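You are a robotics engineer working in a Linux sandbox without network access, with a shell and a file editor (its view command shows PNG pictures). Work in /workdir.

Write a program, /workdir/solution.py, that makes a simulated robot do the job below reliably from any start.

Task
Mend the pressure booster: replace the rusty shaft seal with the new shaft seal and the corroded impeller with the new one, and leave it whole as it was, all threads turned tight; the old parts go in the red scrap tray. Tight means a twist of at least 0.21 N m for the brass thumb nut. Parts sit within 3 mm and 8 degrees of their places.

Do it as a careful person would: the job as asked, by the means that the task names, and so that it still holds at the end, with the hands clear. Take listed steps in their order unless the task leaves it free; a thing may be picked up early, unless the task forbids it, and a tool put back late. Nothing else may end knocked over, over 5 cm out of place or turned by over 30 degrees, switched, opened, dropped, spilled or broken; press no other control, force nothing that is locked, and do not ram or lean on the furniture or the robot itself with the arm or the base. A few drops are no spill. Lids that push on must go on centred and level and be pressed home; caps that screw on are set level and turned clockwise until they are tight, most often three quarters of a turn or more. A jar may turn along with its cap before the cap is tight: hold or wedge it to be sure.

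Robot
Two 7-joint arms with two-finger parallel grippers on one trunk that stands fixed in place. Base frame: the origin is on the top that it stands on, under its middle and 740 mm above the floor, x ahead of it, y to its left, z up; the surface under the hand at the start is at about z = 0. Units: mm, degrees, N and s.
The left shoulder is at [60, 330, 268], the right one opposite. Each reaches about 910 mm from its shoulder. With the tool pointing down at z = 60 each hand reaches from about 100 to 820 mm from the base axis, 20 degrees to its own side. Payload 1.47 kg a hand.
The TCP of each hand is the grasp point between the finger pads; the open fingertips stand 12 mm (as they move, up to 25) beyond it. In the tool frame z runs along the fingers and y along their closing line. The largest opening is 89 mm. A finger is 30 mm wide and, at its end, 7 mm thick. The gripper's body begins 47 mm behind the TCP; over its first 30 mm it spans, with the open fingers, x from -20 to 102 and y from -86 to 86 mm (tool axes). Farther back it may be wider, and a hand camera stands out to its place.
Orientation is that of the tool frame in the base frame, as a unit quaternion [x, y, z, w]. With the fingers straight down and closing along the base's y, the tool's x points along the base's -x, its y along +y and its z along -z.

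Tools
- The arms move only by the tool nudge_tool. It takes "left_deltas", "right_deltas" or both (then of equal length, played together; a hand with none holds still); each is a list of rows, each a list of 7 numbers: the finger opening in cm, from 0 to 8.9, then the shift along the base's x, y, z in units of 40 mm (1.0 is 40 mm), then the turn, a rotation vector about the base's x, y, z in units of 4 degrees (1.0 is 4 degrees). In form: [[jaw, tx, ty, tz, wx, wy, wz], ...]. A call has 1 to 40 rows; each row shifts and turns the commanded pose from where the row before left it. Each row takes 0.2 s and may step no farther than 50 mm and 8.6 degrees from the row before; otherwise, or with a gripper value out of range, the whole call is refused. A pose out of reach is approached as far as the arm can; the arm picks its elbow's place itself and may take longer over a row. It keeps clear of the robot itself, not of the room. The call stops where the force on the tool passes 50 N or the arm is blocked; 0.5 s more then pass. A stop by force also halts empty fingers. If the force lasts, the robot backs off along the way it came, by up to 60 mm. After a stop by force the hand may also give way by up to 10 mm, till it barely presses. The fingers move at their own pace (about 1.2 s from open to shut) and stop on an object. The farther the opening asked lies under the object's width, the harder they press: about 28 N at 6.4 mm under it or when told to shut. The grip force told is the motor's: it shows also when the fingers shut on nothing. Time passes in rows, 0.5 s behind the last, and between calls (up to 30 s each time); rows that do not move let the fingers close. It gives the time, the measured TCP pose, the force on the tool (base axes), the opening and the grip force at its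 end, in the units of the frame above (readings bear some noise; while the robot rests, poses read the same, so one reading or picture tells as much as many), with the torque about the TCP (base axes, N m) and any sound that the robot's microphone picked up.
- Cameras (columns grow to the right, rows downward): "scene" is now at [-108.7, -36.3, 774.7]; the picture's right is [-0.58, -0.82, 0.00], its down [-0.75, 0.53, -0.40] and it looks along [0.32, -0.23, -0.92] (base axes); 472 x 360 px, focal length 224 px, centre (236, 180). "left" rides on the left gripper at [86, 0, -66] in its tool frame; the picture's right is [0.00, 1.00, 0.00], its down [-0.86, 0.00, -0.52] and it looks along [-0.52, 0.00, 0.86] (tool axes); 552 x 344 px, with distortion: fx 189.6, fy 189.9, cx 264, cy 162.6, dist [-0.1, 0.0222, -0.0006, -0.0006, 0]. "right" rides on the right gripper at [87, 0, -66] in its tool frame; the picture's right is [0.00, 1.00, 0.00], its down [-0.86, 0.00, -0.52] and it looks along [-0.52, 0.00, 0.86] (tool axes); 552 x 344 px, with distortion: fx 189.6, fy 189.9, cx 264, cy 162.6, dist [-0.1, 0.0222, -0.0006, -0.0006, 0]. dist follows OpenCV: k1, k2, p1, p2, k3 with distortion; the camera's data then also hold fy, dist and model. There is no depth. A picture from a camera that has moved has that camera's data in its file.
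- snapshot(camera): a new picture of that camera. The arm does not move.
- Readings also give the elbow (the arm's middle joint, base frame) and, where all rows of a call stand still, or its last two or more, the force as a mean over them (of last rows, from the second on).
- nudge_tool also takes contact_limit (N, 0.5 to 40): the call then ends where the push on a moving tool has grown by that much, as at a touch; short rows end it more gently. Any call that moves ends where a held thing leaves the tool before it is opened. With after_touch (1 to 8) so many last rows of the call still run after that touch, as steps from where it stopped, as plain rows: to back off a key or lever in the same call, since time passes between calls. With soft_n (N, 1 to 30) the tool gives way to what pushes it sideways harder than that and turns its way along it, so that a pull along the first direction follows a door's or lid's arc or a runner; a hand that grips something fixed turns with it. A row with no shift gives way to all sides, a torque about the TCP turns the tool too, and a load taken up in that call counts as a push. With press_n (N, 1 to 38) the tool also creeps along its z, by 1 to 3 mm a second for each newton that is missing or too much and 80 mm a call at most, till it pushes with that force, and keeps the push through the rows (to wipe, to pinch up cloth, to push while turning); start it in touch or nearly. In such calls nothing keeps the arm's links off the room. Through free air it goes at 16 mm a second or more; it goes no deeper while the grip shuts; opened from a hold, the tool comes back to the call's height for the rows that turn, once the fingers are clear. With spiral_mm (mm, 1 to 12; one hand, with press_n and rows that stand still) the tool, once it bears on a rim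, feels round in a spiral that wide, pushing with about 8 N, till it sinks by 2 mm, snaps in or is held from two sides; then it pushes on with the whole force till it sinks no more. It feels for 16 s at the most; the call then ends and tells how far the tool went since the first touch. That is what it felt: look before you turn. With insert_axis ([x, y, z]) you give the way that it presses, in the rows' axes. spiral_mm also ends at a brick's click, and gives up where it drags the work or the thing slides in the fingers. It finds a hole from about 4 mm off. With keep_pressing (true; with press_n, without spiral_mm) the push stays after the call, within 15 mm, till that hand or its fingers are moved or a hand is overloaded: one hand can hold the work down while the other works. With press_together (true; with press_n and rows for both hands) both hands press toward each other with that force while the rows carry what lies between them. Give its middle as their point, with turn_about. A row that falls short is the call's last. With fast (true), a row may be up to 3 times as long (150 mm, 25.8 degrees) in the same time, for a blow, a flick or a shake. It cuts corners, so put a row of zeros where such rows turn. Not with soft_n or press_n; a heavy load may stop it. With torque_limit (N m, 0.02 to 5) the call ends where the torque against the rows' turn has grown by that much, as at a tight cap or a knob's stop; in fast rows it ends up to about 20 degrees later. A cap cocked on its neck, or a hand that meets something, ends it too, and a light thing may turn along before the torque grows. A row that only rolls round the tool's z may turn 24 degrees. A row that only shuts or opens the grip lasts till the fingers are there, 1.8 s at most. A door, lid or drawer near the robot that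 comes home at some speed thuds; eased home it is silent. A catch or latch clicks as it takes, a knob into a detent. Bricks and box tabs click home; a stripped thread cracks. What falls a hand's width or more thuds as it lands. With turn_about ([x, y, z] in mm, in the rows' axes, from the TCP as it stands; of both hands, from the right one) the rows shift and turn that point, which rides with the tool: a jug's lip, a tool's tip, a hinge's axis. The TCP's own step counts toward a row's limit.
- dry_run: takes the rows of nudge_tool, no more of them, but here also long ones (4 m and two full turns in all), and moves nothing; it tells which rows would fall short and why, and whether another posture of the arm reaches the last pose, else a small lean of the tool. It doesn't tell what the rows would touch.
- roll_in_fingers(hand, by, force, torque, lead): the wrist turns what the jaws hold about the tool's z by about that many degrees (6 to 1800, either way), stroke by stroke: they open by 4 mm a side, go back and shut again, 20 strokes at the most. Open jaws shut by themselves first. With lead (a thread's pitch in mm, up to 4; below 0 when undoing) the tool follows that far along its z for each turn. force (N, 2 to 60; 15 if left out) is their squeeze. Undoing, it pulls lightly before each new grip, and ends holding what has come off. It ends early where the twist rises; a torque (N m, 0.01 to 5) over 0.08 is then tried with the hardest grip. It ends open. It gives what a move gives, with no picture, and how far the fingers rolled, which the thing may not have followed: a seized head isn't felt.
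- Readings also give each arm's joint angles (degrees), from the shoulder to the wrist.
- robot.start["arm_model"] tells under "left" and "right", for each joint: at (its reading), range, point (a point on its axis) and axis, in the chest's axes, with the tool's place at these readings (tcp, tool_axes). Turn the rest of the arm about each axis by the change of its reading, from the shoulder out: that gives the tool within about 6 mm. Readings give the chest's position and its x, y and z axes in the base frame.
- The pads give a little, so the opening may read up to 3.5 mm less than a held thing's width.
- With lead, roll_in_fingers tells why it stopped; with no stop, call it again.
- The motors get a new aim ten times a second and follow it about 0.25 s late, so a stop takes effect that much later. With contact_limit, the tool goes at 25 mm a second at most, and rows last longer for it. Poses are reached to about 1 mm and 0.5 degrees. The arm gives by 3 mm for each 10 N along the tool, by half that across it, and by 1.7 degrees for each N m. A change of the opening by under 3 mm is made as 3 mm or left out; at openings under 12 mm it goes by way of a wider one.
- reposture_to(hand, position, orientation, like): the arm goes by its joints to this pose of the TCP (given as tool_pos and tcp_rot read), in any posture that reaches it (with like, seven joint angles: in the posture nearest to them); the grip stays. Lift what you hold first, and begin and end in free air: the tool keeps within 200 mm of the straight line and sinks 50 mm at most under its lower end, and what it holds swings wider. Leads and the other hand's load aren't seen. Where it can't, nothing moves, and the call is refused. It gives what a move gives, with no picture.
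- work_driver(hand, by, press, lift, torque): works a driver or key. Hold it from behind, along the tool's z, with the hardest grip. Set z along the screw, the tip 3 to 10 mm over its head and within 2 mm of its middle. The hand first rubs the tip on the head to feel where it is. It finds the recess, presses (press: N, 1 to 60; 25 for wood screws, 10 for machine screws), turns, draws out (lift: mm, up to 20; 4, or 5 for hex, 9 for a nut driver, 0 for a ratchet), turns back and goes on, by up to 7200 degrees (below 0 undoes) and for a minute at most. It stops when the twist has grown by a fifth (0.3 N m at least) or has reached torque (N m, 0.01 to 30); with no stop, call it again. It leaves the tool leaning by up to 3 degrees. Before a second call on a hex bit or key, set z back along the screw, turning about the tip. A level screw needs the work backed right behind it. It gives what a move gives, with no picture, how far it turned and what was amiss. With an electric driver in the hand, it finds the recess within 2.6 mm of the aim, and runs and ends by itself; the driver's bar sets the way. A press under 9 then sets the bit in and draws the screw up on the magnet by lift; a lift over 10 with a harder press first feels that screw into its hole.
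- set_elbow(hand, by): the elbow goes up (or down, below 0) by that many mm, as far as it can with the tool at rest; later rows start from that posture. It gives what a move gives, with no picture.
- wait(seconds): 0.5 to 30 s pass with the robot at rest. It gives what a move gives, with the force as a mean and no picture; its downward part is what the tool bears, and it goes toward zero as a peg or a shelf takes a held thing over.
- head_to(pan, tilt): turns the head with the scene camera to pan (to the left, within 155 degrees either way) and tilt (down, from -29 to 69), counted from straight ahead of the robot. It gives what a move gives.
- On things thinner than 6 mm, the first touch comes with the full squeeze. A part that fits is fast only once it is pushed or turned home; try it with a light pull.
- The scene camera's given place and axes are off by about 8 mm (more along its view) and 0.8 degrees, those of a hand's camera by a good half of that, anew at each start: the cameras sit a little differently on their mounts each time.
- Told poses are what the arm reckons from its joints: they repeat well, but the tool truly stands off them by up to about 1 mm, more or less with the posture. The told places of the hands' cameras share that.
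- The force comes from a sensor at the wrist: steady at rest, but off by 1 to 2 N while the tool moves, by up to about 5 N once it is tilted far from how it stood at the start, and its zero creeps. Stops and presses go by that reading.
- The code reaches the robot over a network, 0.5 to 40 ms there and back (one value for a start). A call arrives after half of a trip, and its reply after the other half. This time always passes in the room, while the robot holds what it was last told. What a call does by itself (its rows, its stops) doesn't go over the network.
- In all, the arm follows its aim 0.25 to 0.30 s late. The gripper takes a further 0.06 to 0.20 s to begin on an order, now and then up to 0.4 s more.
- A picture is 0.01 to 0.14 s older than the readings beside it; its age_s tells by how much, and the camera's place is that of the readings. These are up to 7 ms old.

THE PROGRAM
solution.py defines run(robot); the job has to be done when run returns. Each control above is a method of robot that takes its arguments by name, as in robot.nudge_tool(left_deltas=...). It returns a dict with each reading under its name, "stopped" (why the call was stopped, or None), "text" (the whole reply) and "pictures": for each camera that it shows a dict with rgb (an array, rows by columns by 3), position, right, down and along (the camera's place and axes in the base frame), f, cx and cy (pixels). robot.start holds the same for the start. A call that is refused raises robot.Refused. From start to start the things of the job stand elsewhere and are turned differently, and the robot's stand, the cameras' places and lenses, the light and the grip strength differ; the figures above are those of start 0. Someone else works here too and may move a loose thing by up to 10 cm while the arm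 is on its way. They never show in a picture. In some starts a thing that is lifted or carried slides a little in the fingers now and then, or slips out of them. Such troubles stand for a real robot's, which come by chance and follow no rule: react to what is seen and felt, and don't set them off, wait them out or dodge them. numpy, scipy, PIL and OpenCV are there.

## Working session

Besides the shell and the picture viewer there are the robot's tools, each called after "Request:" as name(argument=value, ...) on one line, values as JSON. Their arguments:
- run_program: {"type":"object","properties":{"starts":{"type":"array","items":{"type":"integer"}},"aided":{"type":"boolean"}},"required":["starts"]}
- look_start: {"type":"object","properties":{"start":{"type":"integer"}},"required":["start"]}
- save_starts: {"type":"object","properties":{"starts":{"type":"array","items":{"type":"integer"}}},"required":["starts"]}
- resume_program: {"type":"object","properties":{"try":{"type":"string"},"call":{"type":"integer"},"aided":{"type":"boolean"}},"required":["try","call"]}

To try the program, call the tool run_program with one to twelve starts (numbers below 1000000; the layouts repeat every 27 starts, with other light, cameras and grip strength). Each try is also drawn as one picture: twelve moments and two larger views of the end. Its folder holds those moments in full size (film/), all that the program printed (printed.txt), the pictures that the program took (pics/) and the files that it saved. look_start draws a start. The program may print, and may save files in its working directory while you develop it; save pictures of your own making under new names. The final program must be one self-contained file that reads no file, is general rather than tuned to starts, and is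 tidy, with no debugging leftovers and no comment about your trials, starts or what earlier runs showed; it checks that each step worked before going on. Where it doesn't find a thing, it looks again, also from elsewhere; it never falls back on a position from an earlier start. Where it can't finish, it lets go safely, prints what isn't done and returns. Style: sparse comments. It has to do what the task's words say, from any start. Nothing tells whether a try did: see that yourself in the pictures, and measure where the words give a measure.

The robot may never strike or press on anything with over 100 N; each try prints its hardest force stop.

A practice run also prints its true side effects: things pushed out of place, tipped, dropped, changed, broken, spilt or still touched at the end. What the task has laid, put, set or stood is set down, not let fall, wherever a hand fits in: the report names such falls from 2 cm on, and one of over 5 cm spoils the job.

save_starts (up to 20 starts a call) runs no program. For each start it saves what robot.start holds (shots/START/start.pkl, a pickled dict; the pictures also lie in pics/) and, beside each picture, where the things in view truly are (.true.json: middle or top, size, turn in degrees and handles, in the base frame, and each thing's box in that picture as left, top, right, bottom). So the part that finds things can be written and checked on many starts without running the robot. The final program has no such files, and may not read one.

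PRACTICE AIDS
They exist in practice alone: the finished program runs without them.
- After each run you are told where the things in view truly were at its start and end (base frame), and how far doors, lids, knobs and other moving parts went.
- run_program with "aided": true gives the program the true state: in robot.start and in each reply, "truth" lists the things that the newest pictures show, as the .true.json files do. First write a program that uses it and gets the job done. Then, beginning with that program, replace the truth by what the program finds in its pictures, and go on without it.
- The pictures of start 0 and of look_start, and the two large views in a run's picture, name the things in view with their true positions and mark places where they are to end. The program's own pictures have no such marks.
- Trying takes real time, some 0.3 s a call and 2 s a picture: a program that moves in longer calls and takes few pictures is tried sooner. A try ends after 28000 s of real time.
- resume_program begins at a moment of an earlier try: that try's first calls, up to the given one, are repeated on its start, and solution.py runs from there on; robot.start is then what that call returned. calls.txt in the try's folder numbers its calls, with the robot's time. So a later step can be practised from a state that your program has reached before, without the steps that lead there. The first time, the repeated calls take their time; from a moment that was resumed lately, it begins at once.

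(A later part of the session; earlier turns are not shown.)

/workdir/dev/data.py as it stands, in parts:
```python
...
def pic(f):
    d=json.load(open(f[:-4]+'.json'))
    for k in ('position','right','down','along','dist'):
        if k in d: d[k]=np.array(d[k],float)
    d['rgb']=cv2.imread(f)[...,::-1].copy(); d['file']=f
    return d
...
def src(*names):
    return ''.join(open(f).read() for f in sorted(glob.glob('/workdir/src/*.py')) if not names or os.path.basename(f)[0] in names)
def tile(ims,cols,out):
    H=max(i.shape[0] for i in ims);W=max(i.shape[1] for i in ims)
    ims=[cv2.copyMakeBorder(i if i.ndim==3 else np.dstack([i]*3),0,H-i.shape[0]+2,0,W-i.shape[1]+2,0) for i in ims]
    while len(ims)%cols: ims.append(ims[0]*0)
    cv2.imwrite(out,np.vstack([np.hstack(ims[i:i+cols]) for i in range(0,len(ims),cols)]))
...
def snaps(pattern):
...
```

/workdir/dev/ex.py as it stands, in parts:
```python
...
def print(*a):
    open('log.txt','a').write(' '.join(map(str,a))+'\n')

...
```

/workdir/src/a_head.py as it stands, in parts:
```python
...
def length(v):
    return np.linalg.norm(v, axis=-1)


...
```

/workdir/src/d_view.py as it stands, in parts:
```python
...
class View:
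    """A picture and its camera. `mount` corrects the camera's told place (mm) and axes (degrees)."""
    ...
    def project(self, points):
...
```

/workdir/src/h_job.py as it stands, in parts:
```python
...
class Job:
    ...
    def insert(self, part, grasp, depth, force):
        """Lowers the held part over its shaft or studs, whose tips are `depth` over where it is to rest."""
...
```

Request:
run_program(starts=[212,214,215,216,218,219,221,223,224,231,234,240], aided=true)

```text
start 212: the program ran to its end; ended at 1060 s after 438 calls; force stops 0; side effects: none; picture: runs/043_start212/film.png
truly, at the start (base frame, mm): new shaft seal middle [217.0, 296.0, 11.0], turned 81.0 degrees; booster casing middle [147.0, 180.0, 152.0], turned -90.0 degrees; brass thumb nut middle [210.0, 180.0, 172.0], turned -90.0 degrees; brass thumb nut middle [120.0, 235.0, 172.0], turned -90.0 degrees; brass thumb nut middle [120.0, 125.0, 172.0], turned -90.0 degrees; pump scrap top [192.0, -95.0, 4.0], turned -95.0 degrees; booster leaflet middle [470.0, 435.0, 133.0], turned -91.0 degrees; blue float middle [378.0, -40.0, 21.0], turned -79.0 degrees; blue nozzle strip middle [478.0, 100.0, 8.0], turned -92.0 degrees; red scrap tray middle [192.0, -95.0, 14.0], turned -95.0 degrees
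truly, at the end (base frame, mm): booster casing middle [147.0, 180.0, 152.0], turned -90.0 degrees; brass thumb nut middle [210.0, 180.0, 172.0], turned 149.0 degrees; brass thumb nut middle [120.0, 235.0, 172.0], turned 0.0 degrees; brass thumb nut middle [120.0, 125.0, 172.0], turned 164.0 degrees; rusty shaft seal middle [146.0, -91.0, 15.0], turned -46.0 degrees; corroded impeller middle [225.0, -96.0, 14.0], turned -60.0 degrees; pump scrap top [192.0, -95.0, 4.0], turned -95.0 degrees; booster leaflet middle [470.0, 435.0, 133.0], turned -91.0 degrees
The pressure booster is mended.

start 214: the program ran to its end; ended at 946 s after 401 calls; force stops 0; side effects: none; picture: runs/043_start214/film.png
truly, at the start (base frame, mm): new shaft seal middle [110.0, 28.0, 11.0], turned -35.0 degrees; new impeller middle [3.0, 123.0, 10.0], turned 167.0 degrees; booster casing middle [147.0, -120.0, 152.0], turned -90.0 degrees; brass thumb nut middle [210.0, -120.0, 172.0], turned -90.0 degrees; brass thumb nut middle [120.0, -65.0, 172.0], turned -90.0 degrees; brass thumb nut middle [120.0, -175.0, 172.0], turned -90.0 degrees; pump scrap top [137.0, -476.0, 4.0], turned -97.0 degrees; blue float middle [378.0, -340.0, 21.0], turned -79.0 degrees; booster leaflet middle [393.0, 152.0, 133.0], turned -85.0 degrees; grey nozzle strip middle [378.0, -620.0, 8.0], turned -76.0 degrees
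truly, at the end (base frame, mm): new shaft seal middle [148.0, -120.0, 128.0], turned 4.0 degrees; booster casing middle [147.0, -120.0, 152.0], turned -90.0 degrees; brass thumb nut middle [210.0, -120.0, 172.0], turned 162.0 degrees; brass thumb nut middle [120.0, -65.0, 172.0], turned 178.0 degrees; brass thumb nut middle [120.0, -175.0, 172.0], turned 155.0 degrees; rusty shaft seal middle [89.0, -476.0, 15.0], turned 99.0 degrees; corroded impeller middle [174.0, -492.0, 14.0], turned 130.0 degrees; pump scrap top [137.0, -476.0, 4.0], turned -97.0 degrees
The pressure booster is mended.

start 215: the program ran to its end; ended at 1250 s after 503 calls; force stops 0; side effects: none; picture: runs/043_start215/film.png
truly, at the start (base frame, mm): new shaft seal middle [208.0, -30.0, 11.0], turned -148.0 degrees; new impeller middle [293.0, 220.0, 10.0], turned -106.0 degrees; booster casing middle [147.0, 80.0, 152.0], turned -90.0 degrees; brass thumb nut middle [210.0, 80.0, 172.0], turned -90.0 degrees; brass thumb nut middle [120.0, 135.0, 172.0], turned -90.0 degrees; brass thumb nut middle [120.0, 25.0, 172.0], turned -90.0 degrees; pump scrap top [189.0, -167.0, 4.0], turned -115.0 degrees; booster leaflet middle [468.0, 327.0, 133.0], turned -88.0 degrees; blue float middle [378.0, -140.0, 21.0], turned -79.0 degrees; blue nozzle strip middle [478.0, 0.0, 8.0], turned -92.0 degrees
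truly, at the end (base frame, mm): new shaft seal middle [208.0, -30.0, 11.0], turned -148.0 degrees; new impeller middle [293.0, 220.0, 10.0], turned -107.0 degrees; booster casing middle [147.0, 80.0, 152.0], turned -90.0 degrees; brass thumb nut middle [274.0, 440.0, 8.0], turned -81.0 degrees; brass thumb nut middle [305.0, 370.0, 8.0], turned -74.0 degrees; brass thumb nut middle [299.0, 202.0, 20.0], turned 149.0 degrees; pump scrap top [189.0, -167.0, 4.0], turned -115.0 degrees; booster leaflet middle [470.0, 327.0, 133.0], turned -89.0 degrees
While taking the nuts off: the nut slipped out of the fingers.
While taking the nuts off: the nut was not found.
While taking the nuts off: the nut was not found.
While taking the nuts off: the nut was not found.
While taking the nuts off: the nut was not found.
While taking the nuts off: the nut was not found.
Not done: taking the nuts off and all that follows it.

start 216: the program ran to its end; ended at 951 s after 403 calls; force stops 0; side effects: none; picture: runs/043_start216/film.png
truly, at the start (base frame, mm): new shaft seal middle [71.0, 56.0, 11.0], turned 44.0 degrees; new impeller middle [201.0, 73.0, 10.0], turned 143.0 degrees; booster casing middle [147.0, -120.0, 152.0], turned -90.0 degrees; brass thumb nut middle [210.0, -120.0, 172.0], turned -90.0 degrees; brass thumb nut middle [120.0, -65.0, 172.0], turned -90.0 degrees; brass thumb nut middle [120.0, -175.0, 172.0], turned -90.0 degrees; pump scrap top [160.0, -513.0, 4.0], turned -91.0 degrees; booster leaflet middle [438.0, 147.0, 133.0], turned -81.0 degrees; blue nozzle strip middle [478.0, -200.0, 8.0], turned -92.0 degrees; blue float middle [378.0, -340.0, 21.0], turned -79.0 degrees
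truly, at the end (base frame, mm): new impeller middle [148.0, -120.0, 149.0], turned 90.0 degrees; booster casing middle [147.0, -120.0, 152.0], turned -90.0 degrees; brass thumb nut middle [210.0, -120.0, 172.0], turned 161.0 degrees; brass thumb nut middle [120.0, -65.0, 172.0], turned 179.0 degrees; brass thumb nut middle [120.0, -175.0, 172.0], turned 170.0 degrees; rusty shaft seal middle [113.0, -513.0, 15.0], turned 105.0 degrees; corroded impeller middle [195.0, -526.0, 14.0], turned 120.0 degrees; pump scrap top [160.0, -513.0, 4.0], turned -91.0 degrees
The pressure booster is mended.

start 218: the program ran to its end; ended at 1228 s after 497 calls; force stops 0; side effects: valve full float was pushed out of place; picture: runs/043_start218/film.png
truly, at the start (base frame, mm): new shaft seal middle [271.0, 332.0, 11.0], turned -15.0 degrees; new impeller middle [152.0, 24.0, 10.0], turned 147.0 degrees; booster casing middle [147.0, 180.0, 152.0], turned -90.0 degrees; brass thumb nut middle [210.0, 180.0, 172.0], turned -90.0 degrees; brass thumb nut middle [120.0, 235.0, 172.0], turned -90.0 degrees; brass thumb nut middle [120.0, 125.0, 172.0], turned -90.0 degrees; pump scrap top [200.0, -203.0, 4.0], turned -101.0 degrees; booster leaflet middle [455.0, 421.0, 133.0], turned -91.0 degrees; blue float middle [378.0, -40.0, 21.0], turned -79.0 degrees; blue nozzle strip middle [478.0, 100.0, 8.0], turned -92.0 degrees
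truly, at the end (base frame, mm): booster casing middle [147.0, 180.0, 152.0], turned -89.0 degrees; brass thumb nut middle [210.0, 180.0, 172.0], turned 151.0 degrees; brass thumb nut middle [120.0, 235.0, 172.0], turned 139.0 degrees; brass thumb nut middle [120.0, 125.0, 172.0], turned 164.0 degrees; rusty shaft seal middle [155.0, -197.0, 15.0], turned 26.0 degrees; corroded impeller middle [234.0, -207.0, 14.0], turned -70.0 degrees; pump scrap top [200.0, -203.0, 4.0], turned -101.0 degrees; booster leaflet middle [455.0, 421.0, 133.0], turned -91.0 degrees
While looking round: the pump's nuts were not made out.
While screwing the nuts on: the nut slipped out of the fingers.
The pressure booster is mended.

start 219: the program ran to its end; ended at 1412 s after 598 calls; force stops 0; side effects: none; picture: runs/043_start219/film.png
truly, at the start (base frame, mm): new shaft seal middle [259.0, -124.0, 11.0], turned -175.0 degrees; new impeller middle [103.0, -147.0, 10.0], turned 134.0 degrees; booster casing middle [103.0, 170.0, 152.0], turned 90.0 degrees; brass thumb nut middle [40.0, 170.0, 172.0], turned 90.0 degrees; brass thumb nut middle [130.0, 115.0, 172.0], turned 90.0 degrees; brass thumb nut middle [130.0, 225.0, 172.0], turned 90.0 degrees
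truly, at the end (base frame, mm): booster casing middle [103.0, 170.0, 152.0], turned 90.0 degrees; brass thumb nut middle [130.0, 115.0, 172.0], turned -17.0 degrees; brass thumb nut middle [-369.0, 252.0, 8.0], turned -175.0 degrees; corroded impeller middle [-19.0, 510.0, 14.0], turned -70.0 degrees; pump scrap top [11.0, 494.0, 4.0], turned 88.0 degrees
While taking the nuts off: the nut slipped out of the fingers.
While fitting the new impeller: the fingers did not get the new impeller.
While screwing the nuts on: there is no room for the hand at the nut.
While screwing the nuts on: there is no room for the hand at the nut.
While screwing the nuts on: there is no room for the hand at the nut.
While screwing the nuts on: there is no room for the hand at the nut.
While screwing the nuts on: there is no room for the hand at the nut.
Not done: screwing the nuts on and all that follows it.

start 221: the program ran to its end; ended at 1209 s after 494 calls; force stops 0; side effects: none; picture: runs/043_start221/film.png
truly, at the start (base frame, mm): new impeller middle [274.0, 341.0, 10.0], turned -9.0 degrees; booster casing middle [147.0, 180.0, 152.0], turned -90.0 degrees; brass thumb nut middle [210.0, 180.0, 172.0], turned -90.0 degrees; brass thumb nut middle [120.0, 235.0, 172.0], turned -90.0 degrees; brass thumb nut middle [120.0, 125.0, 172.0], turned -90.0 degrees; pump scrap top [208.0, -179.0, 4.0], turned -93.0 degrees; booster leaflet middle [466.0, 413.0, 133.0], turned -89.0 degrees; blue float middle [378.0, -40.0, 21.0], turned -79.0 degrees; blue nozzle strip middle [478.0, 100.0, 8.0], turned -92.0 degrees
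truly, at the end (base frame, mm): booster casing middle [147.0, 180.0, 152.0], turned -90.0 degrees; brass thumb nut middle [210.0, 180.0, 172.0], turned 150.0 degrees; brass thumb nut middle [120.0, 235.0, 172.0], turned -130.0 degrees; brass thumb nut middle [120.0, 125.0, 172.0], turned 162.0 degrees; rusty shaft seal middle [161.0, -176.0, 15.0], turned -35.0 degrees; corroded impeller middle [240.0, -181.0, 14.0], turned -70.0 degrees; pump scrap top [208.0, -179.0, 4.0], turned -93.0 degrees; booster leaflet middle [466.0, 413.0, 133.0], turned -89.0 degrees
While taking the nuts off: the nut slipped out of the fingers.
The pressure booster is mended.

start 223: the program ran to its end; ended at 1123 s after 446 calls; force stops 0; side effects: none; picture: runs/043_start223/film.png
truly, at the start (base frame, mm): new shaft seal middle [219.0, -92.0, 11.0], turned -173.0 degrees; new impeller middle [108.0, 12.0, 10.0], turned -1.0 degrees; booster casing middle [97.0, -170.0, 152.0], turned -90.0 degrees; brass thumb nut middle [160.0, -170.0, 172.0], turned -90.0 degrees; brass thumb nut middle [70.0, -115.0, 172.0], turned -90.0 degrees; brass thumb nut middle [70.0, -225.0, 172.0], turned -90.0 degrees; pump scrap top [50.0, -569.0, 4.0], turned -104.0 degrees; booster leaflet middle [377.0, 84.0, 133.0], turned -92.0 degrees; blue float middle [328.0, -390.0, 21.0], turned -79.0 degrees
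truly, at the end (base frame, mm): new shaft seal middle [98.0, -170.0, 128.0], turned -97.0 degrees; booster casing middle [97.0, -169.0, 152.0], turned -90.0 degrees; brass thumb nut middle [160.0, -170.0, 172.0], turned 146.0 degrees; brass thumb nut middle [70.0, -115.0, 172.0], turned 127.0 degrees; brass thumb nut middle [70.0, -225.0, 172.0], turned 101.0 degrees; rusty shaft seal middle [1.0, -556.0, 15.0], turned 125.0 degrees; corroded impeller middle [78.0, -578.0, 14.0], turned 90.0 degrees; pump scrap top [50.0, -569.0, 4.0], turned -104.0 degrees
While fitting the new impeller: the fingers did not get the new impeller.
The pressure booster is mended.

start 224: the program ran to its end; ended at 1079 s after 444 calls; force stops 0; side effects: none; picture: runs/043_start224/film.png
truly, at the start (base frame, mm): new shaft seal middle [275.0, 150.0, 11.0], turned -173.0 degrees; new impeller middle [240.0, 325.0, 10.0], turned -26.0 degrees; booster casing middle [147.0, 80.0, 152.0], turned -90.0 degrees; brass thumb nut middle [210.0, 80.0, 172.0], turned -90.0 degrees; brass thumb nut middle [120.0, 135.0, 172.0], turned -90.0 degrees; brass thumb nut middle [120.0, 25.0, 172.0], turned -90.0 degrees; pump scrap top [178.0, -149.0, 4.0], turned -78.0 degrees; booster leaflet middle [443.0, 337.0, 133.0], turned -95.0 degrees; blue nozzle strip middle [478.0, 0.0, 8.0], turned -92.0 degrees; blue float middle [378.0, -140.0, 21.0], turned -79.0 degrees
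truly, at the end (base frame, mm): booster casing middle [147.0, 81.0, 152.0], turned -90.0 degrees; brass thumb nut middle [210.0, 80.0, 172.0], turned -180.0 degrees; brass thumb nut middle [120.0, 135.0, 172.0], turned 163.0 degrees; brass thumb nut middle [120.0, 25.0, 172.0], turned 163.0 degrees; rusty shaft seal middle [230.0, -139.0, 15.0], turned -25.0 degrees; corroded impeller middle [145.0, -146.0, 14.0], turned -70.0 degrees; pump scrap top [178.0, -149.0, 4.0], turned -78.0 degrees; booster leaflet middle [443.0, 337.0, 133.0], turned -95.0 degrees
While fitting the new seal: the fingers did not get the new seal.
The pressure booster is mended.

start 231: the program ran to its end; ended at 1103 s after 453 calls; force stops 0; side effects: none; picture: runs/043_start231/film.png
truly, at the start (base frame, mm): new shaft seal middle [270.0, -75.0, 11.0], turned 172.0 degrees; new impeller middle [184.0, -273.0, 10.0], turned 67.0 degrees; booster casing middle [153.0, -80.0, 152.0], turned 90.0 degrees; brass thumb nut middle [90.0, -80.0, 172.0], turned 90.0 degrees; brass thumb nut middle [180.0, -135.0, 172.0], turned 90.0 degrees; brass thumb nut middle [180.0, -25.0, 172.0], turned 90.0 degrees; pump scrap top [144.0, 152.0, 4.0], turned 99.0 degrees; red scrap tray middle [144.0, 152.0, 14.0], turned 99.0 degrees
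truly, at the end (base frame, mm): new shaft seal middle [152.0, -80.0, 128.0], turned -155.0 degrees; new impeller middle [152.0, -80.0, 149.0], turned 90.0 degrees; booster casing middle [152.0, -80.0, 152.0], turned 90.0 degrees; brass thumb nut middle [90.0, -80.0, 172.0], turned 10.0 degrees; brass thumb nut middle [180.0, -135.0, 172.0], turned -20.0 degrees; brass thumb nut middle [180.0, -25.0, 172.0], turned -53.0 degrees; rusty shaft seal middle [96.0, 143.0, 15.0], turned 25.0 degrees; corroded impeller middle [174.0, 159.0, 14.0], turned 80.0 degrees; pump scrap top [144.0, 152.0, 4.0], turned 99.0 degrees
While screwing the nuts on: the fingers did not get the nut.
The pressure booster is mended.

start 234: the program ran to its end; ended at 1068 s after 443 calls; force stops 0; side effects: none; picture: runs/043_start234/film.png
truly, at the start (base frame, mm): new shaft seal middle [198.0, 363.0, 11.0], turned 67.0 degrees; new impeller middle [293.0, 111.0, 10.0], turned -3.0 degrees; booster casing middle [147.0, 180.0, 152.0], turned -90.0 degrees; brass thumb nut middle [210.0, 180.0, 172.0], turned -90.0 degrees; brass thumb nut middle [120.0, 235.0, 172.0], turned -90.0 degrees; brass thumb nut middle [120.0, 125.0, 172.0], turned -90.0 degrees; pump scrap top [231.0, -182.0, 4.0], turned -77.0 degrees; booster leaflet middle [360.0, 529.0, 133.0], turned -88.0 degrees; blue float middle [378.0, -40.0, 21.0], turned -79.0 degrees; blue nozzle strip middle [478.0, 100.0, 8.0], turned -92.0 degrees
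truly, at the end (base frame, mm): booster casing middle [147.0, 180.0, 152.0], turned -90.0 degrees; brass thumb nut middle [210.0, 180.0, 172.0], turned 151.0 degrees; brass thumb nut middle [120.0, 235.0, 172.0], turned -38.0 degrees; brass thumb nut middle [120.0, 125.0, 172.0], turned 160.0 degrees; rusty shaft seal middle [279.0, -171.0, 15.0], turned -25.0 degrees; corroded impeller middle [201.0, -191.0, 14.0], turned -160.0 degrees; pump scrap top [231.0, -182.0, 4.0], turned -77.0 degrees
The pressure booster is mended.

start 240: the program ran to its end; ended at 1062 s after 453 calls; force stops 0; side effects: none; picture: runs/043_start240/film.png
truly, at the start (base frame, mm): new shaft seal middle [113.0, -44.0, 11.0], turned 129.0 degrees; new impeller middle [271.0, -312.0, 10.0], turned -12.0 degrees; booster casing middle [153.0, -180.0, 152.0], turned 90.0 degrees; brass thumb nut middle [90.0, -180.0, 172.0], turned 90.0 degrees; brass thumb nut middle [180.0, -235.0, 172.0], turned 90.0 degrees; brass thumb nut middle [180.0, -125.0, 172.0], turned 90.0 degrees; pump scrap top [226.0, 178.0, 4.0], turned 74.0 degrees; red scrap tray middle [226.0, 178.0, 14.0], turned 74.0 degrees
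truly, at the end (base frame, mm): new impeller middle [152.0, -180.0, 149.0], turned 90.0 degrees; booster casing middle [153.0, -180.0, 152.0], turned 90.0 degrees; brass thumb nut middle [90.0, -180.0, 172.0], turned 141.0 degrees; brass thumb nut middle [180.0, -235.0, 172.0], turned -87.0 degrees; brass thumb nut middle [180.0, -125.0, 172.0], turned -20.0 degrees; rusty shaft seal middle [179.0, 191.0, 15.0], turned 26.0 degrees; corroded impeller middle [259.0, 173.0, 14.0], turned 70.0 degrees; pump scrap top [226.0, 178.0, 4.0], turned 74.0 degrees
While scrapping the corroded impeller: the old impeller slipped out of the fingers.
The pressure booster is mended.
```

```bash
cd /workdir; grep -n -E "float|PRINT|calibrate" runs/043_start218/log.txt | cut -c1-160; ./at 043_start218 2 6 3 200; echo; grep -n -E "PRINT|free_spots nut|> seek|# brass thumb nut \[-" runs/043_start219/log.txt | cut -c1-190 | head -50
```

```text
13:        # blue float [378, -40, 21] -79 0
32:    > calibrate None
60:    > calibrate None
61:PRINT While looking round: the pump's nuts were not made out.
86:    > calibrate [-2.5, 6.0, -2.8, 0.1, 0.4, 0.1] [147.4, 179.9, 0.0, 0.1]
566:        # blue float [477, -146, 21] -80 0
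568:PRINT While screwing the nuts on: the nut slipped out of the fingers.
800:PRINT The pressure booster is mended.
341 pick.descend 816.7 [286.5 44.4 84.5] F [-0.3 -0.9 -0.5] Tz -0.03 gap 39.1 N0
342 fetch.pick.look SNAP
 > search 1 130 1.94 [251.8 -20.8 0.0 1.0] 1.86 [278.0 54.2 0.0 1.0]
 > see nut True [277.7 54.0 0.0 1.0]
343 pick.settle 817.7 [282.0 49.1 48.4] F [-0.4 -0.3 -0.8] Tz -0.02 gap 39.1 N0
344 fetch.pick 819.3 [279.9 51.0 29.1] F [-0.2 -0.7 -0.6] Tz -0.02 gap 39.1 N0
345 pick.grip 821.2 [279.8 51.0 28.9] F [-0.3 -0.6 -0.8] Tz -0.02 gap 25.8 N16
 # nut [278 54 8] -163 0
346 fetch.pick 822.2 [279.4 51.5 37.4] F [-0.1 -0.7 -1.2] Tz -0.02 gap 25.8 N16
 # nut [278 54 16] -163 0
347 pick.rise 824.0 [299.9 25.3 231.1] F [-0.4 -0.8 -1.0] Tz -0.03 gap 21.7 N0 heard: thud STOP8 the held thing left the tool
 # blue float [477 -146 21] -80 0
 # nut [422 -16 11] -137 32
PRINT While screwing the nuts on: the nut slipped out of the fingers.
348 recover.let_go 825.2 [299.9 25.3 230.9] F [-0.4 -0.6 -0.8] Tz -0.03 gap 35.7 N0
 # nut [419 -17 8] -143 0
349 let_go.rise 831.4 [313.2 9.7 369.5] F [-0.3 -1.0 -0.2] Tz -0.03 gap 35.7 N0
350 look_from.travel.swing_to 834.6 [317.7 30.8 368.9] F [-0.2 -1.0 -0.5] Tz -0.01 gap 35.7 N0

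82:    > free_spots nut [-107.3, 146.2] [147.7, -28.8] [-147.3, 206.2] [-42.3, 116.2] [-152.3, 481.2] [202.7, 16.2]
87:        # brass thumb nut [-108, 146, 241] -69 0
91:        # brass thumb nut [-107, 147, 54] -69 0
94:        # brass thumb nut [-109, 145, 16] -69 1
96:        # brass thumb nut [-109, 146, 8] -69 0
136:    > free_spots nut [147.7, -28.8] [-147.3, 211.2] [-152.3, 481.2] [202.7, 16.2] [-172.3, 141.2] [-67.3, 116.2]
204:    > free_spots nut [-147.3, 211.2] [-152.3, 481.2] [-172.3, 141.2] [207.7, 21.2] [-67.3, 116.2] [-167.3, 551.2]
208:        # brass thumb nut [-112, 238, 347] -107 10
210:        # brass thumb nut [-374, 253, 11] 159 38
211:PRINT While taking the nuts off: the nut slipped out of the fingers.
214:        # brass thumb nut [-369, 252, 8] -175 0
248:    > seek nut [-367.4, 251.7, 0.0, 6.0] False
398:PRINT While fitting the new impeller: the fingers did not get the new impeller.
450:    > seek new impeller [141.2, -184.6, 0.0, 132.0] False
539:        # brass thumb nut [-108, 147, 16] -69 0
541:        # brass thumb nut [-108, 147, 240] -69 0
543:        # brass thumb nut [-59, 174, 350] -67 0
659:    > free_spots nut [-107.3, 146.2] [147.7, -28.8] [-147.3, 206.2] [-42.3, 116.2] [-152.3, 481.2] [202.7, 16.2]
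662:PRINT While screwing the nuts on: there is no room for the hand at the nut.
702:    > seek nut [-366.2, 250.9, 0.0, 2.0] False
706:    > free_spots nut [-107.3, 146.2] [147.7, -28.8] [-147.3, 206.2] [-42.3, 116.2] [-152.3, 481.2] [202.7, 16.2]
709:PRINT While screwing the nuts on: there is no room for the hand at the nut.
751:    > seek nut [-367.6, 251.9, 0.0, 6.0] False
756:    > free_spots nut [-107.3, 146.2] [147.7, -28.8] [-147.3, 206.2] [-42.3, 116.2] [-152.3, 481.2] [202.7, 16.2]
759:PRINT While screwing the nuts on: there is no room for the hand at the nut.
801:    > seek nut [-368.6, 251.9, 0.0, 6.0] False
806:    > free_spots nut [-107.3, 146.2] [147.7, -28.8] [-147.3, 206.2] [-42.3, 116.2] [-152.3, 481.2] [202.7, 16.2]
809:PRINT While screwing the nuts on: there is no room for the hand at the nut.
851:    > seek nut [-367.1, 251.9, 0.0, -4.0] False
856:    > free_spots nut [-107.3, 146.2] [147.7, -28.8] [-147.3, 206.2] [-42.3, 116.2] [-152.3, 481.2] [202.7, 16.2]
859:PRINT While screwing the nuts on: there is no room for the hand at the nut.
866:PRINT Not done: screwing the nuts on and all that follows it.
```

```bash
cd /workdir; cat dev/scatter.py; python3 dev/scatter.py '02[89]*' '03[01]*' '04[023]*' | cut -c1-150; ./lg 043_start219 132 140 200
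```

```text
import sys,re,glob,json,numpy as np
for f in sorted(glob.glob('/workdir/runs/'+sys.argv[1]+'/log.txt')):
    L=open(f).read().split('\n')
    try: S=[json.loads(l) for l in open(f[:-7]+'snaps.jsonl')]
    except: continue
    for i,l in enumerate(L):
        m=re.search(r'the (\w+ )?(\w+) slipped',l)
        if l.startswith('PRINT') and m:
            c=[k for k in range(i) if re.match(r'\d+ .*gap',L[k])][-1]
            g=re.match(r'(\d+) (\S+) \S+ (\[.*?\])',L[c]); p=np.array(eval(g[3]))
            s=[s for s in S if s['n']<int(g[1])][-1]
            T=[re.search(r'(\[.*?\]) \S+ (\S+)',x) for x in L[c:i+40] if x.strip().startswith('#') and m[2] in x]
            if not T: continue
            d0,d1=(np.array(eval(t[1]))-p for t in (T[0],T[-1]))
            a=(np.degrees(np.arctan2(d0[1],d0[0]))-s['hand'][1]+180)%360-180
            print(f"{f.split('/')[3]:14}{m[2]:9}{g[2].split('.')[-2]:10} z {p[2]:4.0f} lean {s['hand'][2]:3.0f} first {np.hypot(*d0[:2]):4.0f} dir {a:5.0f} last {np.hypot(*d1[:2]):4.0f} tilt {T[-1][2]}")
028_start116  nut      rise       z  284 lean   0 first  180 dir  -135 last  384 tilt 0
028_start73   casing   set_down   z  134 lean  -0 first  118 dir   172 last  118 tilt 0
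028_start73   casing   rise       z  368 lean  18 first  245 dir   -30 last  246 tilt 137
028_start78   seal     travel     z  328 lean   0 first  113 dir    43 last  112 tilt 90
029_start116  impeller pick       z  216 lean  -0 first    0 dir    10 last    0 tilt 0
029_start135  nut      rise       z  201 lean  -0 first   66 dir   -45 last   66 tilt 38
029_start136  casing   set_down   z  207 lean  -0 first    3 dir   -59 last    3 tilt 0
029_start138  seal     rise       z  289 lean  10 first  320 dir   165 last 1153 tilt 90
029_start139  impeller rise       z  265 lean   0 first    3 dir  -177 last    3 tilt 0
029_start140  casing   set_down   z  235 lean  -0 first  152 dir   155 last   93 tilt 143
029_start142  nut      rise       z  283 lean   0 first  146 dir    21 last  129 tilt 180
029_start142  casing   pick       z  224 lean   0 first    0 dir   -57 last    0 tilt 0
029_start69   nut      travel     z  369 lean   0 first  295 dir    73 last  289 tilt 0
029_start69   impeller pick       z  205 lean  -0 first    0 dir    76 last    0 tilt 0
029_start73   nut      set_down   z   99 lean  -0 first    2 dir  -161 last    2 tilt 0
029_start73   seal     pick       z  206 lean  10 first    7 dir    86 last    7 tilt 11
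029_start73   impeller rise       z  286 lean  32 first   34 dir   163 last   35 tilt 0
029_start73   nut      rise       z  208 lean  10 first   43 dir  -125 last   43 tilt 180
132 hover.travel.swing_to 356.7 [177.5 174.0 369.5] F [-0.2 0.1 -0.7] Tz -0.02 gap 28.0 N18
 # nut [177 173 348] -9 10
133 hover.travel.swing_to 359.3 [-111.9 237.8 368.7] F [0.0 0.1 -0.5] Tz 0.00 gap 28.0 N18
 # nut [-112 238 347] -107 10
134 hover.travel.swing_to 360.4 [-144.1 217.9 330.2] F [-0.1 -0.1 -3.4] Tz 0.00 gap 21.3 N0 heard: thud stopped (left hand): the held thing left the tool
 # nut [-374 253 11] 159 38
PRINT While taking the nuts off: the nut slipped out of the fingers.
135 recover.let_go 361.5 [-144.1 217.7 334.7] F [-0.2 0.2 0.0] Tz -0.02 gap 36.0 N0
 # nut [-369 252 8] -175 0
136 let_go.rise 363.4 [-145.9 216.3 368.9] F [-0.2 0.3 -0.3] Tz -0.02 gap 36.0 N0
137 look_from.travel.swing_to 366.5 [-143.2 198.6 368.7] F [0.0 0.1 0.0] Tz -0.02 gap 36.0 N0
138 seek.look_from.look SNAP
 # blue nozzle strip [-238 249 8] 83 0
139 look_from.travel.swing_to 368.9 [-123.1 214.2 368.7] F [-0.2 0.2 0.0] Tz 0.00 gap 36.0 N0
140 seek.look_from.look SNAP
```

```bash
cd /workdir; ./at 043_start219 1 8 2 200; ./at 043_start219 3 4 48 170 | grep -v SNAP | cut -c1-170 | tail -32
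```

```text
126 stroke.swivel 342.3 [133.8 225.8 199.4] F [0.0 0.2 -0.1] Tz -0.01 gap 36.4 N0
 # nut [131 225 179] -149 0
127 stroke.swivel 347.9 [133.7 225.5 200.7] F [0.0 0.1 -0.1] Tz 0.00 gap 36.4 N0
 # nut [130 225 179] -13 0
128 unscrew.swivel 349.4 [132.7 223.2 200.4] F [-0.1 0.3 -0.3] Tz 0.00 gap 36.4 N0
129 unscrew.grip 351.5 [132.6 222.9 200.6] F [-0.1 0.2 0.2] Tz -0.01 gap 28.0 N19
 # nut [131 225 179] -12 0
130 unscrew.touch 354.0 [132.4 223.0 214.5] F [-0.2 0.1 -0.7] Tz -0.01 gap 28.0 N19
 # nut [130 226 193] -12 0
131 unscrew.rise 355.0 [135.9 218.6 259.2] F [-0.1 0.1 -0.6] Tz -0.02 gap 28.0 N19
 # nut [134 221 238] -12 0
 > free_spots casing [142.7 671.2]
 > free_spots nut [-147.3 211.2] [-152.3 481.2] [-172.3 141.2] [207.7 21.2] [-67.3 116.2] [-167.3 551.2]
132 hover.travel.swing_to 356.7 [177.5 174.0 369.5] F [-0.2 0.1 -0.7] Tz -0.02 gap 28.0 N18
 # nut [177 173 348] -9 10
133 hover.travel.swing_to 359.3 [-111.9 237.8 368.7] F [0.0 0.1 -0.5] Tz 0.00 gap 28.0 N18
 # nut [-112 238 347] -107 10
134 hover.travel.swing_to 360.4 [-144.1 217.9 330.2] F [-0.1 -0.1 -3.4] Tz 0.00 gap 21.3 N0 heard: thud stopped (left hand): the held thing left the tool
 # nut [-374 253 11] 159 38
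PRINT While taking the nuts off: the nut slipped out of the fingers.
135 recover.let_go 361.5 [-144.1 217.7 334.7] F [-0.2 0.2 0.0] Tz -0.02 gap 36.0 N0
 # nut [-369 252 8] -175 0
136 let_go.rise 363.4 [-145.9 216.3 368.9] F [-0.2 0.3 -0.3] Tz -0.02 gap 36.0 N0
454 hover.travel.swing_to 1057.7 [45.5 523.6 368.9] F [-0.5 0.6 0.2] Tz -0.01 gap 39.2 N0
455 hover.travel.swing_to 1062.4 [-26.4 154.8 368.9] F [-0.6 0.6 0.2] Tz -0.01 gap 39.2 N0
456 hover.travel.swing_to 1064.9 [-205.5 197.2 362.8] F [-0.4 0.7 -0.2] Tz 0.03 gap 39.2 N0
458 look_closely.descend 1076.3 [-310.1 238.5 119.6] F [-0.4 0.9 0.0] Tz 0.05 gap 39.2 N0
460 hover.rise 1078.8 [-204.0 199.0 362.1] F [-0.4 0.8 -0.4] Tz 0.04 gap 39.2 N0
461 hover.travel.swing_to 1081.3 [-23.8 153.6 368.9] F [-0.7 0.4 0.1] Tz -0.01 gap 39.2 N0
462 hover.travel.swing_to 1086.7 [-80.0 465.6 368.6] F [-0.4 0.3 0.2] Tz -0.01 gap 39.2 N0
463 hover.travel.swing_to 1089.2 [-234.6 366.0 362.0] F [-0.2 0.7 -0.4] Tz 0.06 gap 39.2 N0
465 look_closely.descend 1097.7 [-298.8 311.0 179.4] F [-0.2 0.7 -0.1] Tz 0.07 gap 39.2 N0
467 hover.rise 1099.9 [-234.1 365.6 362.6] F [-0.2 0.7 -0.4] Tz 0.05 gap 39.2 N0
468 hover.travel.swing_to 1102.4 [-75.9 469.7 369.1] F [-0.6 0.3 0.1] Tz -0.01 gap 39.2 N0
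469 hover.travel.swing_to 1108.0 [-51.9 170.4 369.3] F [-0.6 0.4 0.2] Tz -0.02 gap 39.2 N0
470 hover.travel.swing_to 1110.3 [-207.0 198.0 365.0] F [-0.3 0.6 -0.1] Tz 0.02 gap 39.2 N0
472 look_closely.descend 1118.8 [-286.7 228.0 181.8] F [-0.4 0.6 0.0] Tz 0.02 gap 39.2 N0
 > match 3 0 1.78 [-366.2 250.9 0.0 2.0]
 > match 3 360 1.31 [-370.7 251.9 0.0 346.0]
 > seek nut [-366.2 250.9 0.0 2.0] False
474 pick.rise 1121.3 [-206.7 197.9 364.9] F [-0.6 0.6 -0.3] Tz 0.01 gap 39.2 N0
475 fetch.pick 1122.1 [-206.9 198.0 364.6] F [-0.6 0.6 -0.2] Tz 0.01 gap 39.2 N0
 > approach nut False (-55 10)
 > free_spots nut [-107.3 146.2] [147.7 -28.8] [-147.3 206.2] [-42.3 116.2] [-152.3 481.2] [202.7 16.2]
476 take_up.pick 1123.2 [-206.9 198.0 364.7] F [-0.6 0.8 -0.2] Tz 0.03 gap 39.2 N0
 > approach nut False (-55 10)
PRINT While screwing the nuts on: there is no room for the hand at the nut.
477 recover.let_go 1125.2 [-206.9 198.0 364.6] F [-0.6 0.6 -0.2] Tz 0.01 gap 39.2 N0
478 look_from.travel.swing_to 1127.6 [-46.5 166.5 369.0] F [-0.6 0.5 0.2] Tz -0.01 gap 39.2 N0
479 look_from.travel.swing_to 1129.2 [105.3 140.2 369.4] F [-0.5 0.3 0.2] Tz -0.01 gap 39.2 N0
480 look_from.travel.swing_to 1131.7 [170.3 -130.7 369.2] F [-0.6 0.5 0.4] Tz -0.01 gap 39.2 N0
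482 look_from.travel.swing_to 1135.9 [230.5 -129.9 369.3] F [-0.7 0.4 0.1] Tz -0.02 gap 39.2 N0
484 look_from.travel.swing_to 1139.5 [309.9 99.7 369.0] F [-0.6 0.4 0.1] Tz -0.03 gap 39.2 N0
486 look_from.travel.swing_to 1141.3 [299.9 400.4 368.9] F [-0.5 0.3 0.2] Tz -0.01 gap 39.2 N0
488 look_from.travel.swing_to 1142.9 [199.5 540.1 369.4] F [-0.6 0.3 0.0] Tz -0.02 gap 39.2 N0
```

```bash
cd /workdir; for g in '03[01]*' '04[023]*'; do python3 dev/scatter.py "$g" | sed 's/_start/:/; s/  */ /g'; done
```

```text
030:140 casing rise z 228 lean -0 first 16 dir -41 last 16 tilt 0
030:140 nut rise z 174 lean -0 first 111 dir 31 last 111 tilt 180
030:144 nut rise z 284 lean 0 first 12 dir -172 last 12 tilt 0
030:144 nut pick z 221 lean 10 first 3 dir 176 last 3 tilt 0
030:144 nut pick z 221 lean 10 first 3 dir -174 last 3 tilt 0
030:144 nut set_down z 112 lean 0 first 2 dir 149 last 2 tilt 0
030:149 casing set_down z 126 lean 0 first 2 dir -127 last 2 tilt 0
030:149 nut rise z 134 lean 0 first 39 dir 6 last 39 tilt 180
030:149 nut travel z 283 lean -0 first 3 dir -89 last 3 tilt 180
030:155 nut travel z 284 lean -0 first 171 dir -176 last 171 tilt 90
030:160 nut rise z 284 lean 0 first 34 dir -59 last 34 tilt 0
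031:116 nut rise z 260 lean 0 first 234 dir -174 last 249 tilt 180
031:136 casing set_down z 202 lean -0 first 37 dir -166 last 40 tilt 0
031:138 seal pick z 207 lean 10 first 7 dir -6 last 7 tilt 6
031:138 nut rise z 154 lean 0 first 50 dir -41 last 50 tilt 180
031:138 nut travel z 334 lean 0 first 47 dir 116 last 50 tilt 0
031:140 impeller rise z 252 lean 10 first 169 dir 86 last 170 tilt 180
031:142 seal pick z 175 lean 0 first 4 dir 25 last 4 tilt 1
031:142 seal pick z 175 lean -0 first 2 dir 132 last 2 tilt 1
031:142 seal pick z 175 lean -0 first 2 dir 140 last 2 tilt 2
031:142 seal pick z 177 lean -0 first 2 dir 29 last 2 tilt 2
031:142 seal pick z 178 lean -0 first 2 dir 32 last 2 tilt 2
031:142 seal pick z 178 lean 0 first 1 dir 147 last 1 tilt 1
031:142 seal pick z 179 lean -0 first 2 dir 40 last 2 tilt 0
031:142 seal pick z 180 lean -0 first 2 dir 36 last 2 tilt 2
031:142 seal pick z 179 lean -0 first 3 dir 101 last 3 tilt 1
031:142 seal pick z 179 lean 0 first 1 dir 13 last 1 tilt 2
031:142 seal pick z 179 lean 0 first 2 dir 38 last 2 tilt 3
031:144 seal pick z 192 lean 0 first 1 dir 155 last 1 tilt 3
031:155 nut travel z 274 lean -0 first 102 dir 96 last 102 tilt 180
031:160 casing travel z 302 lean -0 first 85 dir -50 last 85 tilt 0
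031:71 nut set_down z 126 lean 0 first 227 dir -18 last 252 tilt 180
031:73 casing set_down z 134 lean 0 first 4 dir -44 last 4 tilt 0
040:162 casing set_down z 127 lean -0 first 7 dir -40 last 7 tilt 0
040:164 seal rise z 176 lean 10 first 83 dir -57 last 83 tilt 180
040:164 nut rise z 182 lean -0 first 7 dir -99 last 7 tilt 180
040:167 impeller travel z 256 lean 10 first 9 dir -97 last 9 tilt 12
040:170 nut rise z 260 lean 0 first 3 dir -40 last 3 tilt 29
040:171 casing set_down z 178 lean 0 first 17 dir 48 last 17 tilt 0
040:171 impeller travel z 256 lean 0 first 75 dir -90 last 75 tilt 163
040:171 impeller rise z 157 lean 0 first 75 dir 146 last 75 tilt 0
040:171 impeller touch z 47 lean 18 first 5 dir 179 last 5 tilt 0
040:171 impeller rise z 253 lean -0 first 3 dir -12 last 8 tilt 0
040:171 impeller rise z 201 lean 0 first 7 dir -7 last 7 tilt 0
042:204 impeller rise z 136 lean -30 first 40 dir -7 last 40 tilt 0
042:204 impeller rise z 234 lean 0 first 64 dir -79 last 65 tilt 180
042:206 nut touch z 214 lean 0 first 3 dir 160 last 3 tilt 0
042:209 nut travel z 269 lean -0 first 211 dir 159 last 219 tilt 0
042:209 seal rise z 151 lean 25 first 61 dir 64 last 74 tilt 90
043:215 nut travel z 260 lean -0 first 71 dir -141 last 71 tilt 115
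043:218 nut rise z 231 lean 10 first 129 dir 31 last 126 tilt 0
043:219 nut travel z 330 lean 0 first 233 dir -137 last 227 tilt 0
043:221 nut rise z 259 lean 0 first 39 dir 49 last 39 tilt 180
043:240 impeller set_down z 88 lean 0 first 2 dir -32 last 2 tilt 0
```

```bash
cd /workdir; cat dev/data.py | head -40; cat dev/show.py; grep -E "SNAP" runs/043_start219/log.txt | awk '$1>456 && $1<475'; grep -E "SNAP|search|match" runs/043_start215/log.txt | sed -n '18,50p' | cut -c1-120
```

```text
import json,glob,cv2,numpy as np,os
LAY={int(k):v for k,v in json.load(open('/workdir/dev/layouts.json')).items()}
def pic(f):
    d=json.load(open(f[:-4]+'.json'))
    for k in ('position','right','down','along','dist'):
        if k in d: d[k]=np.array(d[k],float)
    d['rgb']=cv2.imread(f)[...,::-1].copy(); d['file']=f
    return d
def files(d,kind='hand',start=False):
    fs=sorted(glob.glob('/workdir/'+d+'/pics/*.png'),key=lambda f:int(os.path.basename(f).split('_')[0]))
    return [f for f in fs if (start or '/000_' not in f) and (('scene' in f)==(kind=='scene'))]
def src(*names):
    return ''.join(open(f).read() for f in sorted(glob.glob('/workdir/src/*.py')) if not names or os.path.basename(f)[0] in names)
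def tile(ims,cols,out):
    H=max(i.shape[0] for i in ims);W=max(i.shape[1] for i in ims)
    ims=[cv2.copyMakeBorder(i if i.ndim==3 else np.dstack([i]*3),0,H-i.shape[0]+2,0,W-i.shape[1]+2,0) for i in ims]
    while len(ims)%cols: ims.append(ims[0]*0)
    cv2.imwrite(out,np.vstack([np.hstack(ims[i:i+cols]) for i in range(0,len(ims),cols)]))
def label(im,t):
    im=np.ascontiguousarray(im); cv2.putText(im,str(t),(3,14),0,0.45,(0,255,255),1); return im
def snaps(pattern):
    out=[]
    for d in sorted(glob.glob('/workdir/runs/'+pattern)):
        if not os.path.exists(d+'/snaps.jsonl'): continue
        S=[json.loads(l) for l in open(d+'/snaps.jsonl')]
        fs=[f for f in sorted(glob.glob(d+'/pics/*.png'),key=lambda f:int(os.path.basename(f).split('_')[0])) if '/000_' not in f]
        if len(fs)!=len(S): print('count differs',d,len(fs),len(S))
        for s,f in zip(S,fs): s['file']=f; s['run']=os.path.basename(d); out.append(s)
    return out
import sys; sys.path.insert(0,'/workdir/dev')
from data import *
ims=[]
for a in sys.argv[1:]:
    r,ns=a.split(':'); S=snaps(r)
    for n in ns.split(','):
        s=min(S,key=lambda s:abs(s['n']-int(n))); ims.append(label(cv2.imread(s['file']),f"{r} {s['n']} {s['where'][-30:]}"))
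tile(ims,2,'/workdir/v/a.png')
459 attempt.recover.seek.examine.look_closely.look SNAP
466 attempt.recover.seek.examine.look_closely.look SNAP
473 attempt.recover.seek.examine.look_closely.look SNAP
14 attempt.survey.look_round.look_from.look SNAP
16 attempt.survey.look_round.look_from.look SNAP
18 attempt.survey.look_round.look_from.look SNAP
20 attempt.survey.look_round.look_from.look SNAP
22 attempt.survey.look_round.look_from.look SNAP
    > search 10 600 1.99 [192.0, -166.0, 0.0, 155.0] 1.99 [192.0, -166.0, 0.0, 155.0]
    > search 10 500 1.72 [295.0, 218.8, 0.0, 73.0] 0.75 [270.0, 231.3, 0.0, 89.0]
    > search 10 500 1.88 [210.0, -31.2, 0.0, -1.0] 1.41 [108.8, -268.7, 0.0, -1.0]
    > search 10 500 1.51 [418.0, 206.0, 0.0, 2.0] 1.51 [418.0, 206.0, 0.0, 2.0]
49 attempt.take_off.unscrew.set_down.slide.look SNAP
81 attempt.take_off.unscrew.set_down.slide.look SNAP
115 attempt.recover.seek.look_from.look SNAP
117 attempt.recover.seek.look_from.look SNAP
119 attempt.recover.seek.look_from.look SNAP
121 attempt.recover.seek.look_from.look SNAP
    > search 4 600 1.86 [308.2, 370.5, 0.0, 1.0] 1.77 [276.3, 442.4, 0.0, 0.0]
    > search 4 72
    > search 4 52
    > search 4 3
    > search 4 3
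    > search 4 3
125 attempt.recover.seek.examine.look_closely.look SNAP
130 attempt.recover.seek.examine.look_closely.look SNAP
135 attempt.recover.seek.examine.look_closely.look SNAP
    > match 3 0 1.03 [217.6, 102.1, 10.0, -6.0]
    > match 3 360 1.10 [227.6, 96.1, 0.0, 338.0]
138 attempt.recover.seek.look_round.look_from.look SNAP
140 attempt.recover.seek.look_round.look_from.look SNAP
142 attempt.recover.seek.look_round.look_from.look SNAP
144 attempt.recover.seek.look_round.look_from.look SNAP
146 attempt.recover.seek.look_round.look_from.look SNAP
148 attempt.recover.seek.look_round.look_from.look SNAP
    > search 10 600 1.88 [275.1, 440.5, 0.0, 1.0] 1.86 [308.2, 370.5, 0.0, 1.0]
```

```bash
cd /workdir; cat > /tmp/t.py <<'EOF'
import sys; sys.path.insert(0,'/workdir/dev')
from data import *
exec(src())
ims=[]
S=snaps('043_start219')
for n in (459,473):
    s=[s for s in S if s['n']==n][0]; v=View(pic(s['file']),np.array(s['mount'])); im=v.picture['rgb'][...,::-1].copy()
    c=v.project(np.array([-369,252,8.])).astype(int); x0,y0=c[0]-90,max(c[1]-70,0)
    im=cv2.resize(im[y0:y0+110,x0:x0+180],None,fx=3,fy=3,interpolation=cv2.INTER_CUBIC)
    for X,col in ((480,(0,0,255)),(500,(0,255,0)),(520,(255,0,0))):
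        for y in (190,205,220,285,300,315):
            p=(v.project(np.array([102.-X,y,0]))-[x0,y0]+0.5)*3; cv2.circle(im,tuple(p.astype(int).tolist()),2,col,-1)
    ims.append(im)
S=snaps('043_start215')
S=sorted([s for s in S if s['n']>114],key=lambda s:length(np.array(pic(s['file'])['position'])-[299,202,20]))
for s in (S[0],[s for s in S if s['n']==140][0]):
    v=View(pic(s['file']),np.array(s['mount'])); im=v.picture['rgb'][...,::-1].copy()
    c=v.project(np.array([299,202,20.])).astype(int); x0,y0=max(c[0]-45,0),max(c[1]-27,0); print(s['n'],c)
    ims.append(cv2.resize(im[y0:y0+55,x0:x0+90],None,fx=6,fy=6,interpolation=cv2.INTER_CUBIC))
tile(ims,2,'v/a.png')
EOF
python3 /tmp/t.py
```

```text
230 [ 55 107]
140 [386 147]
```

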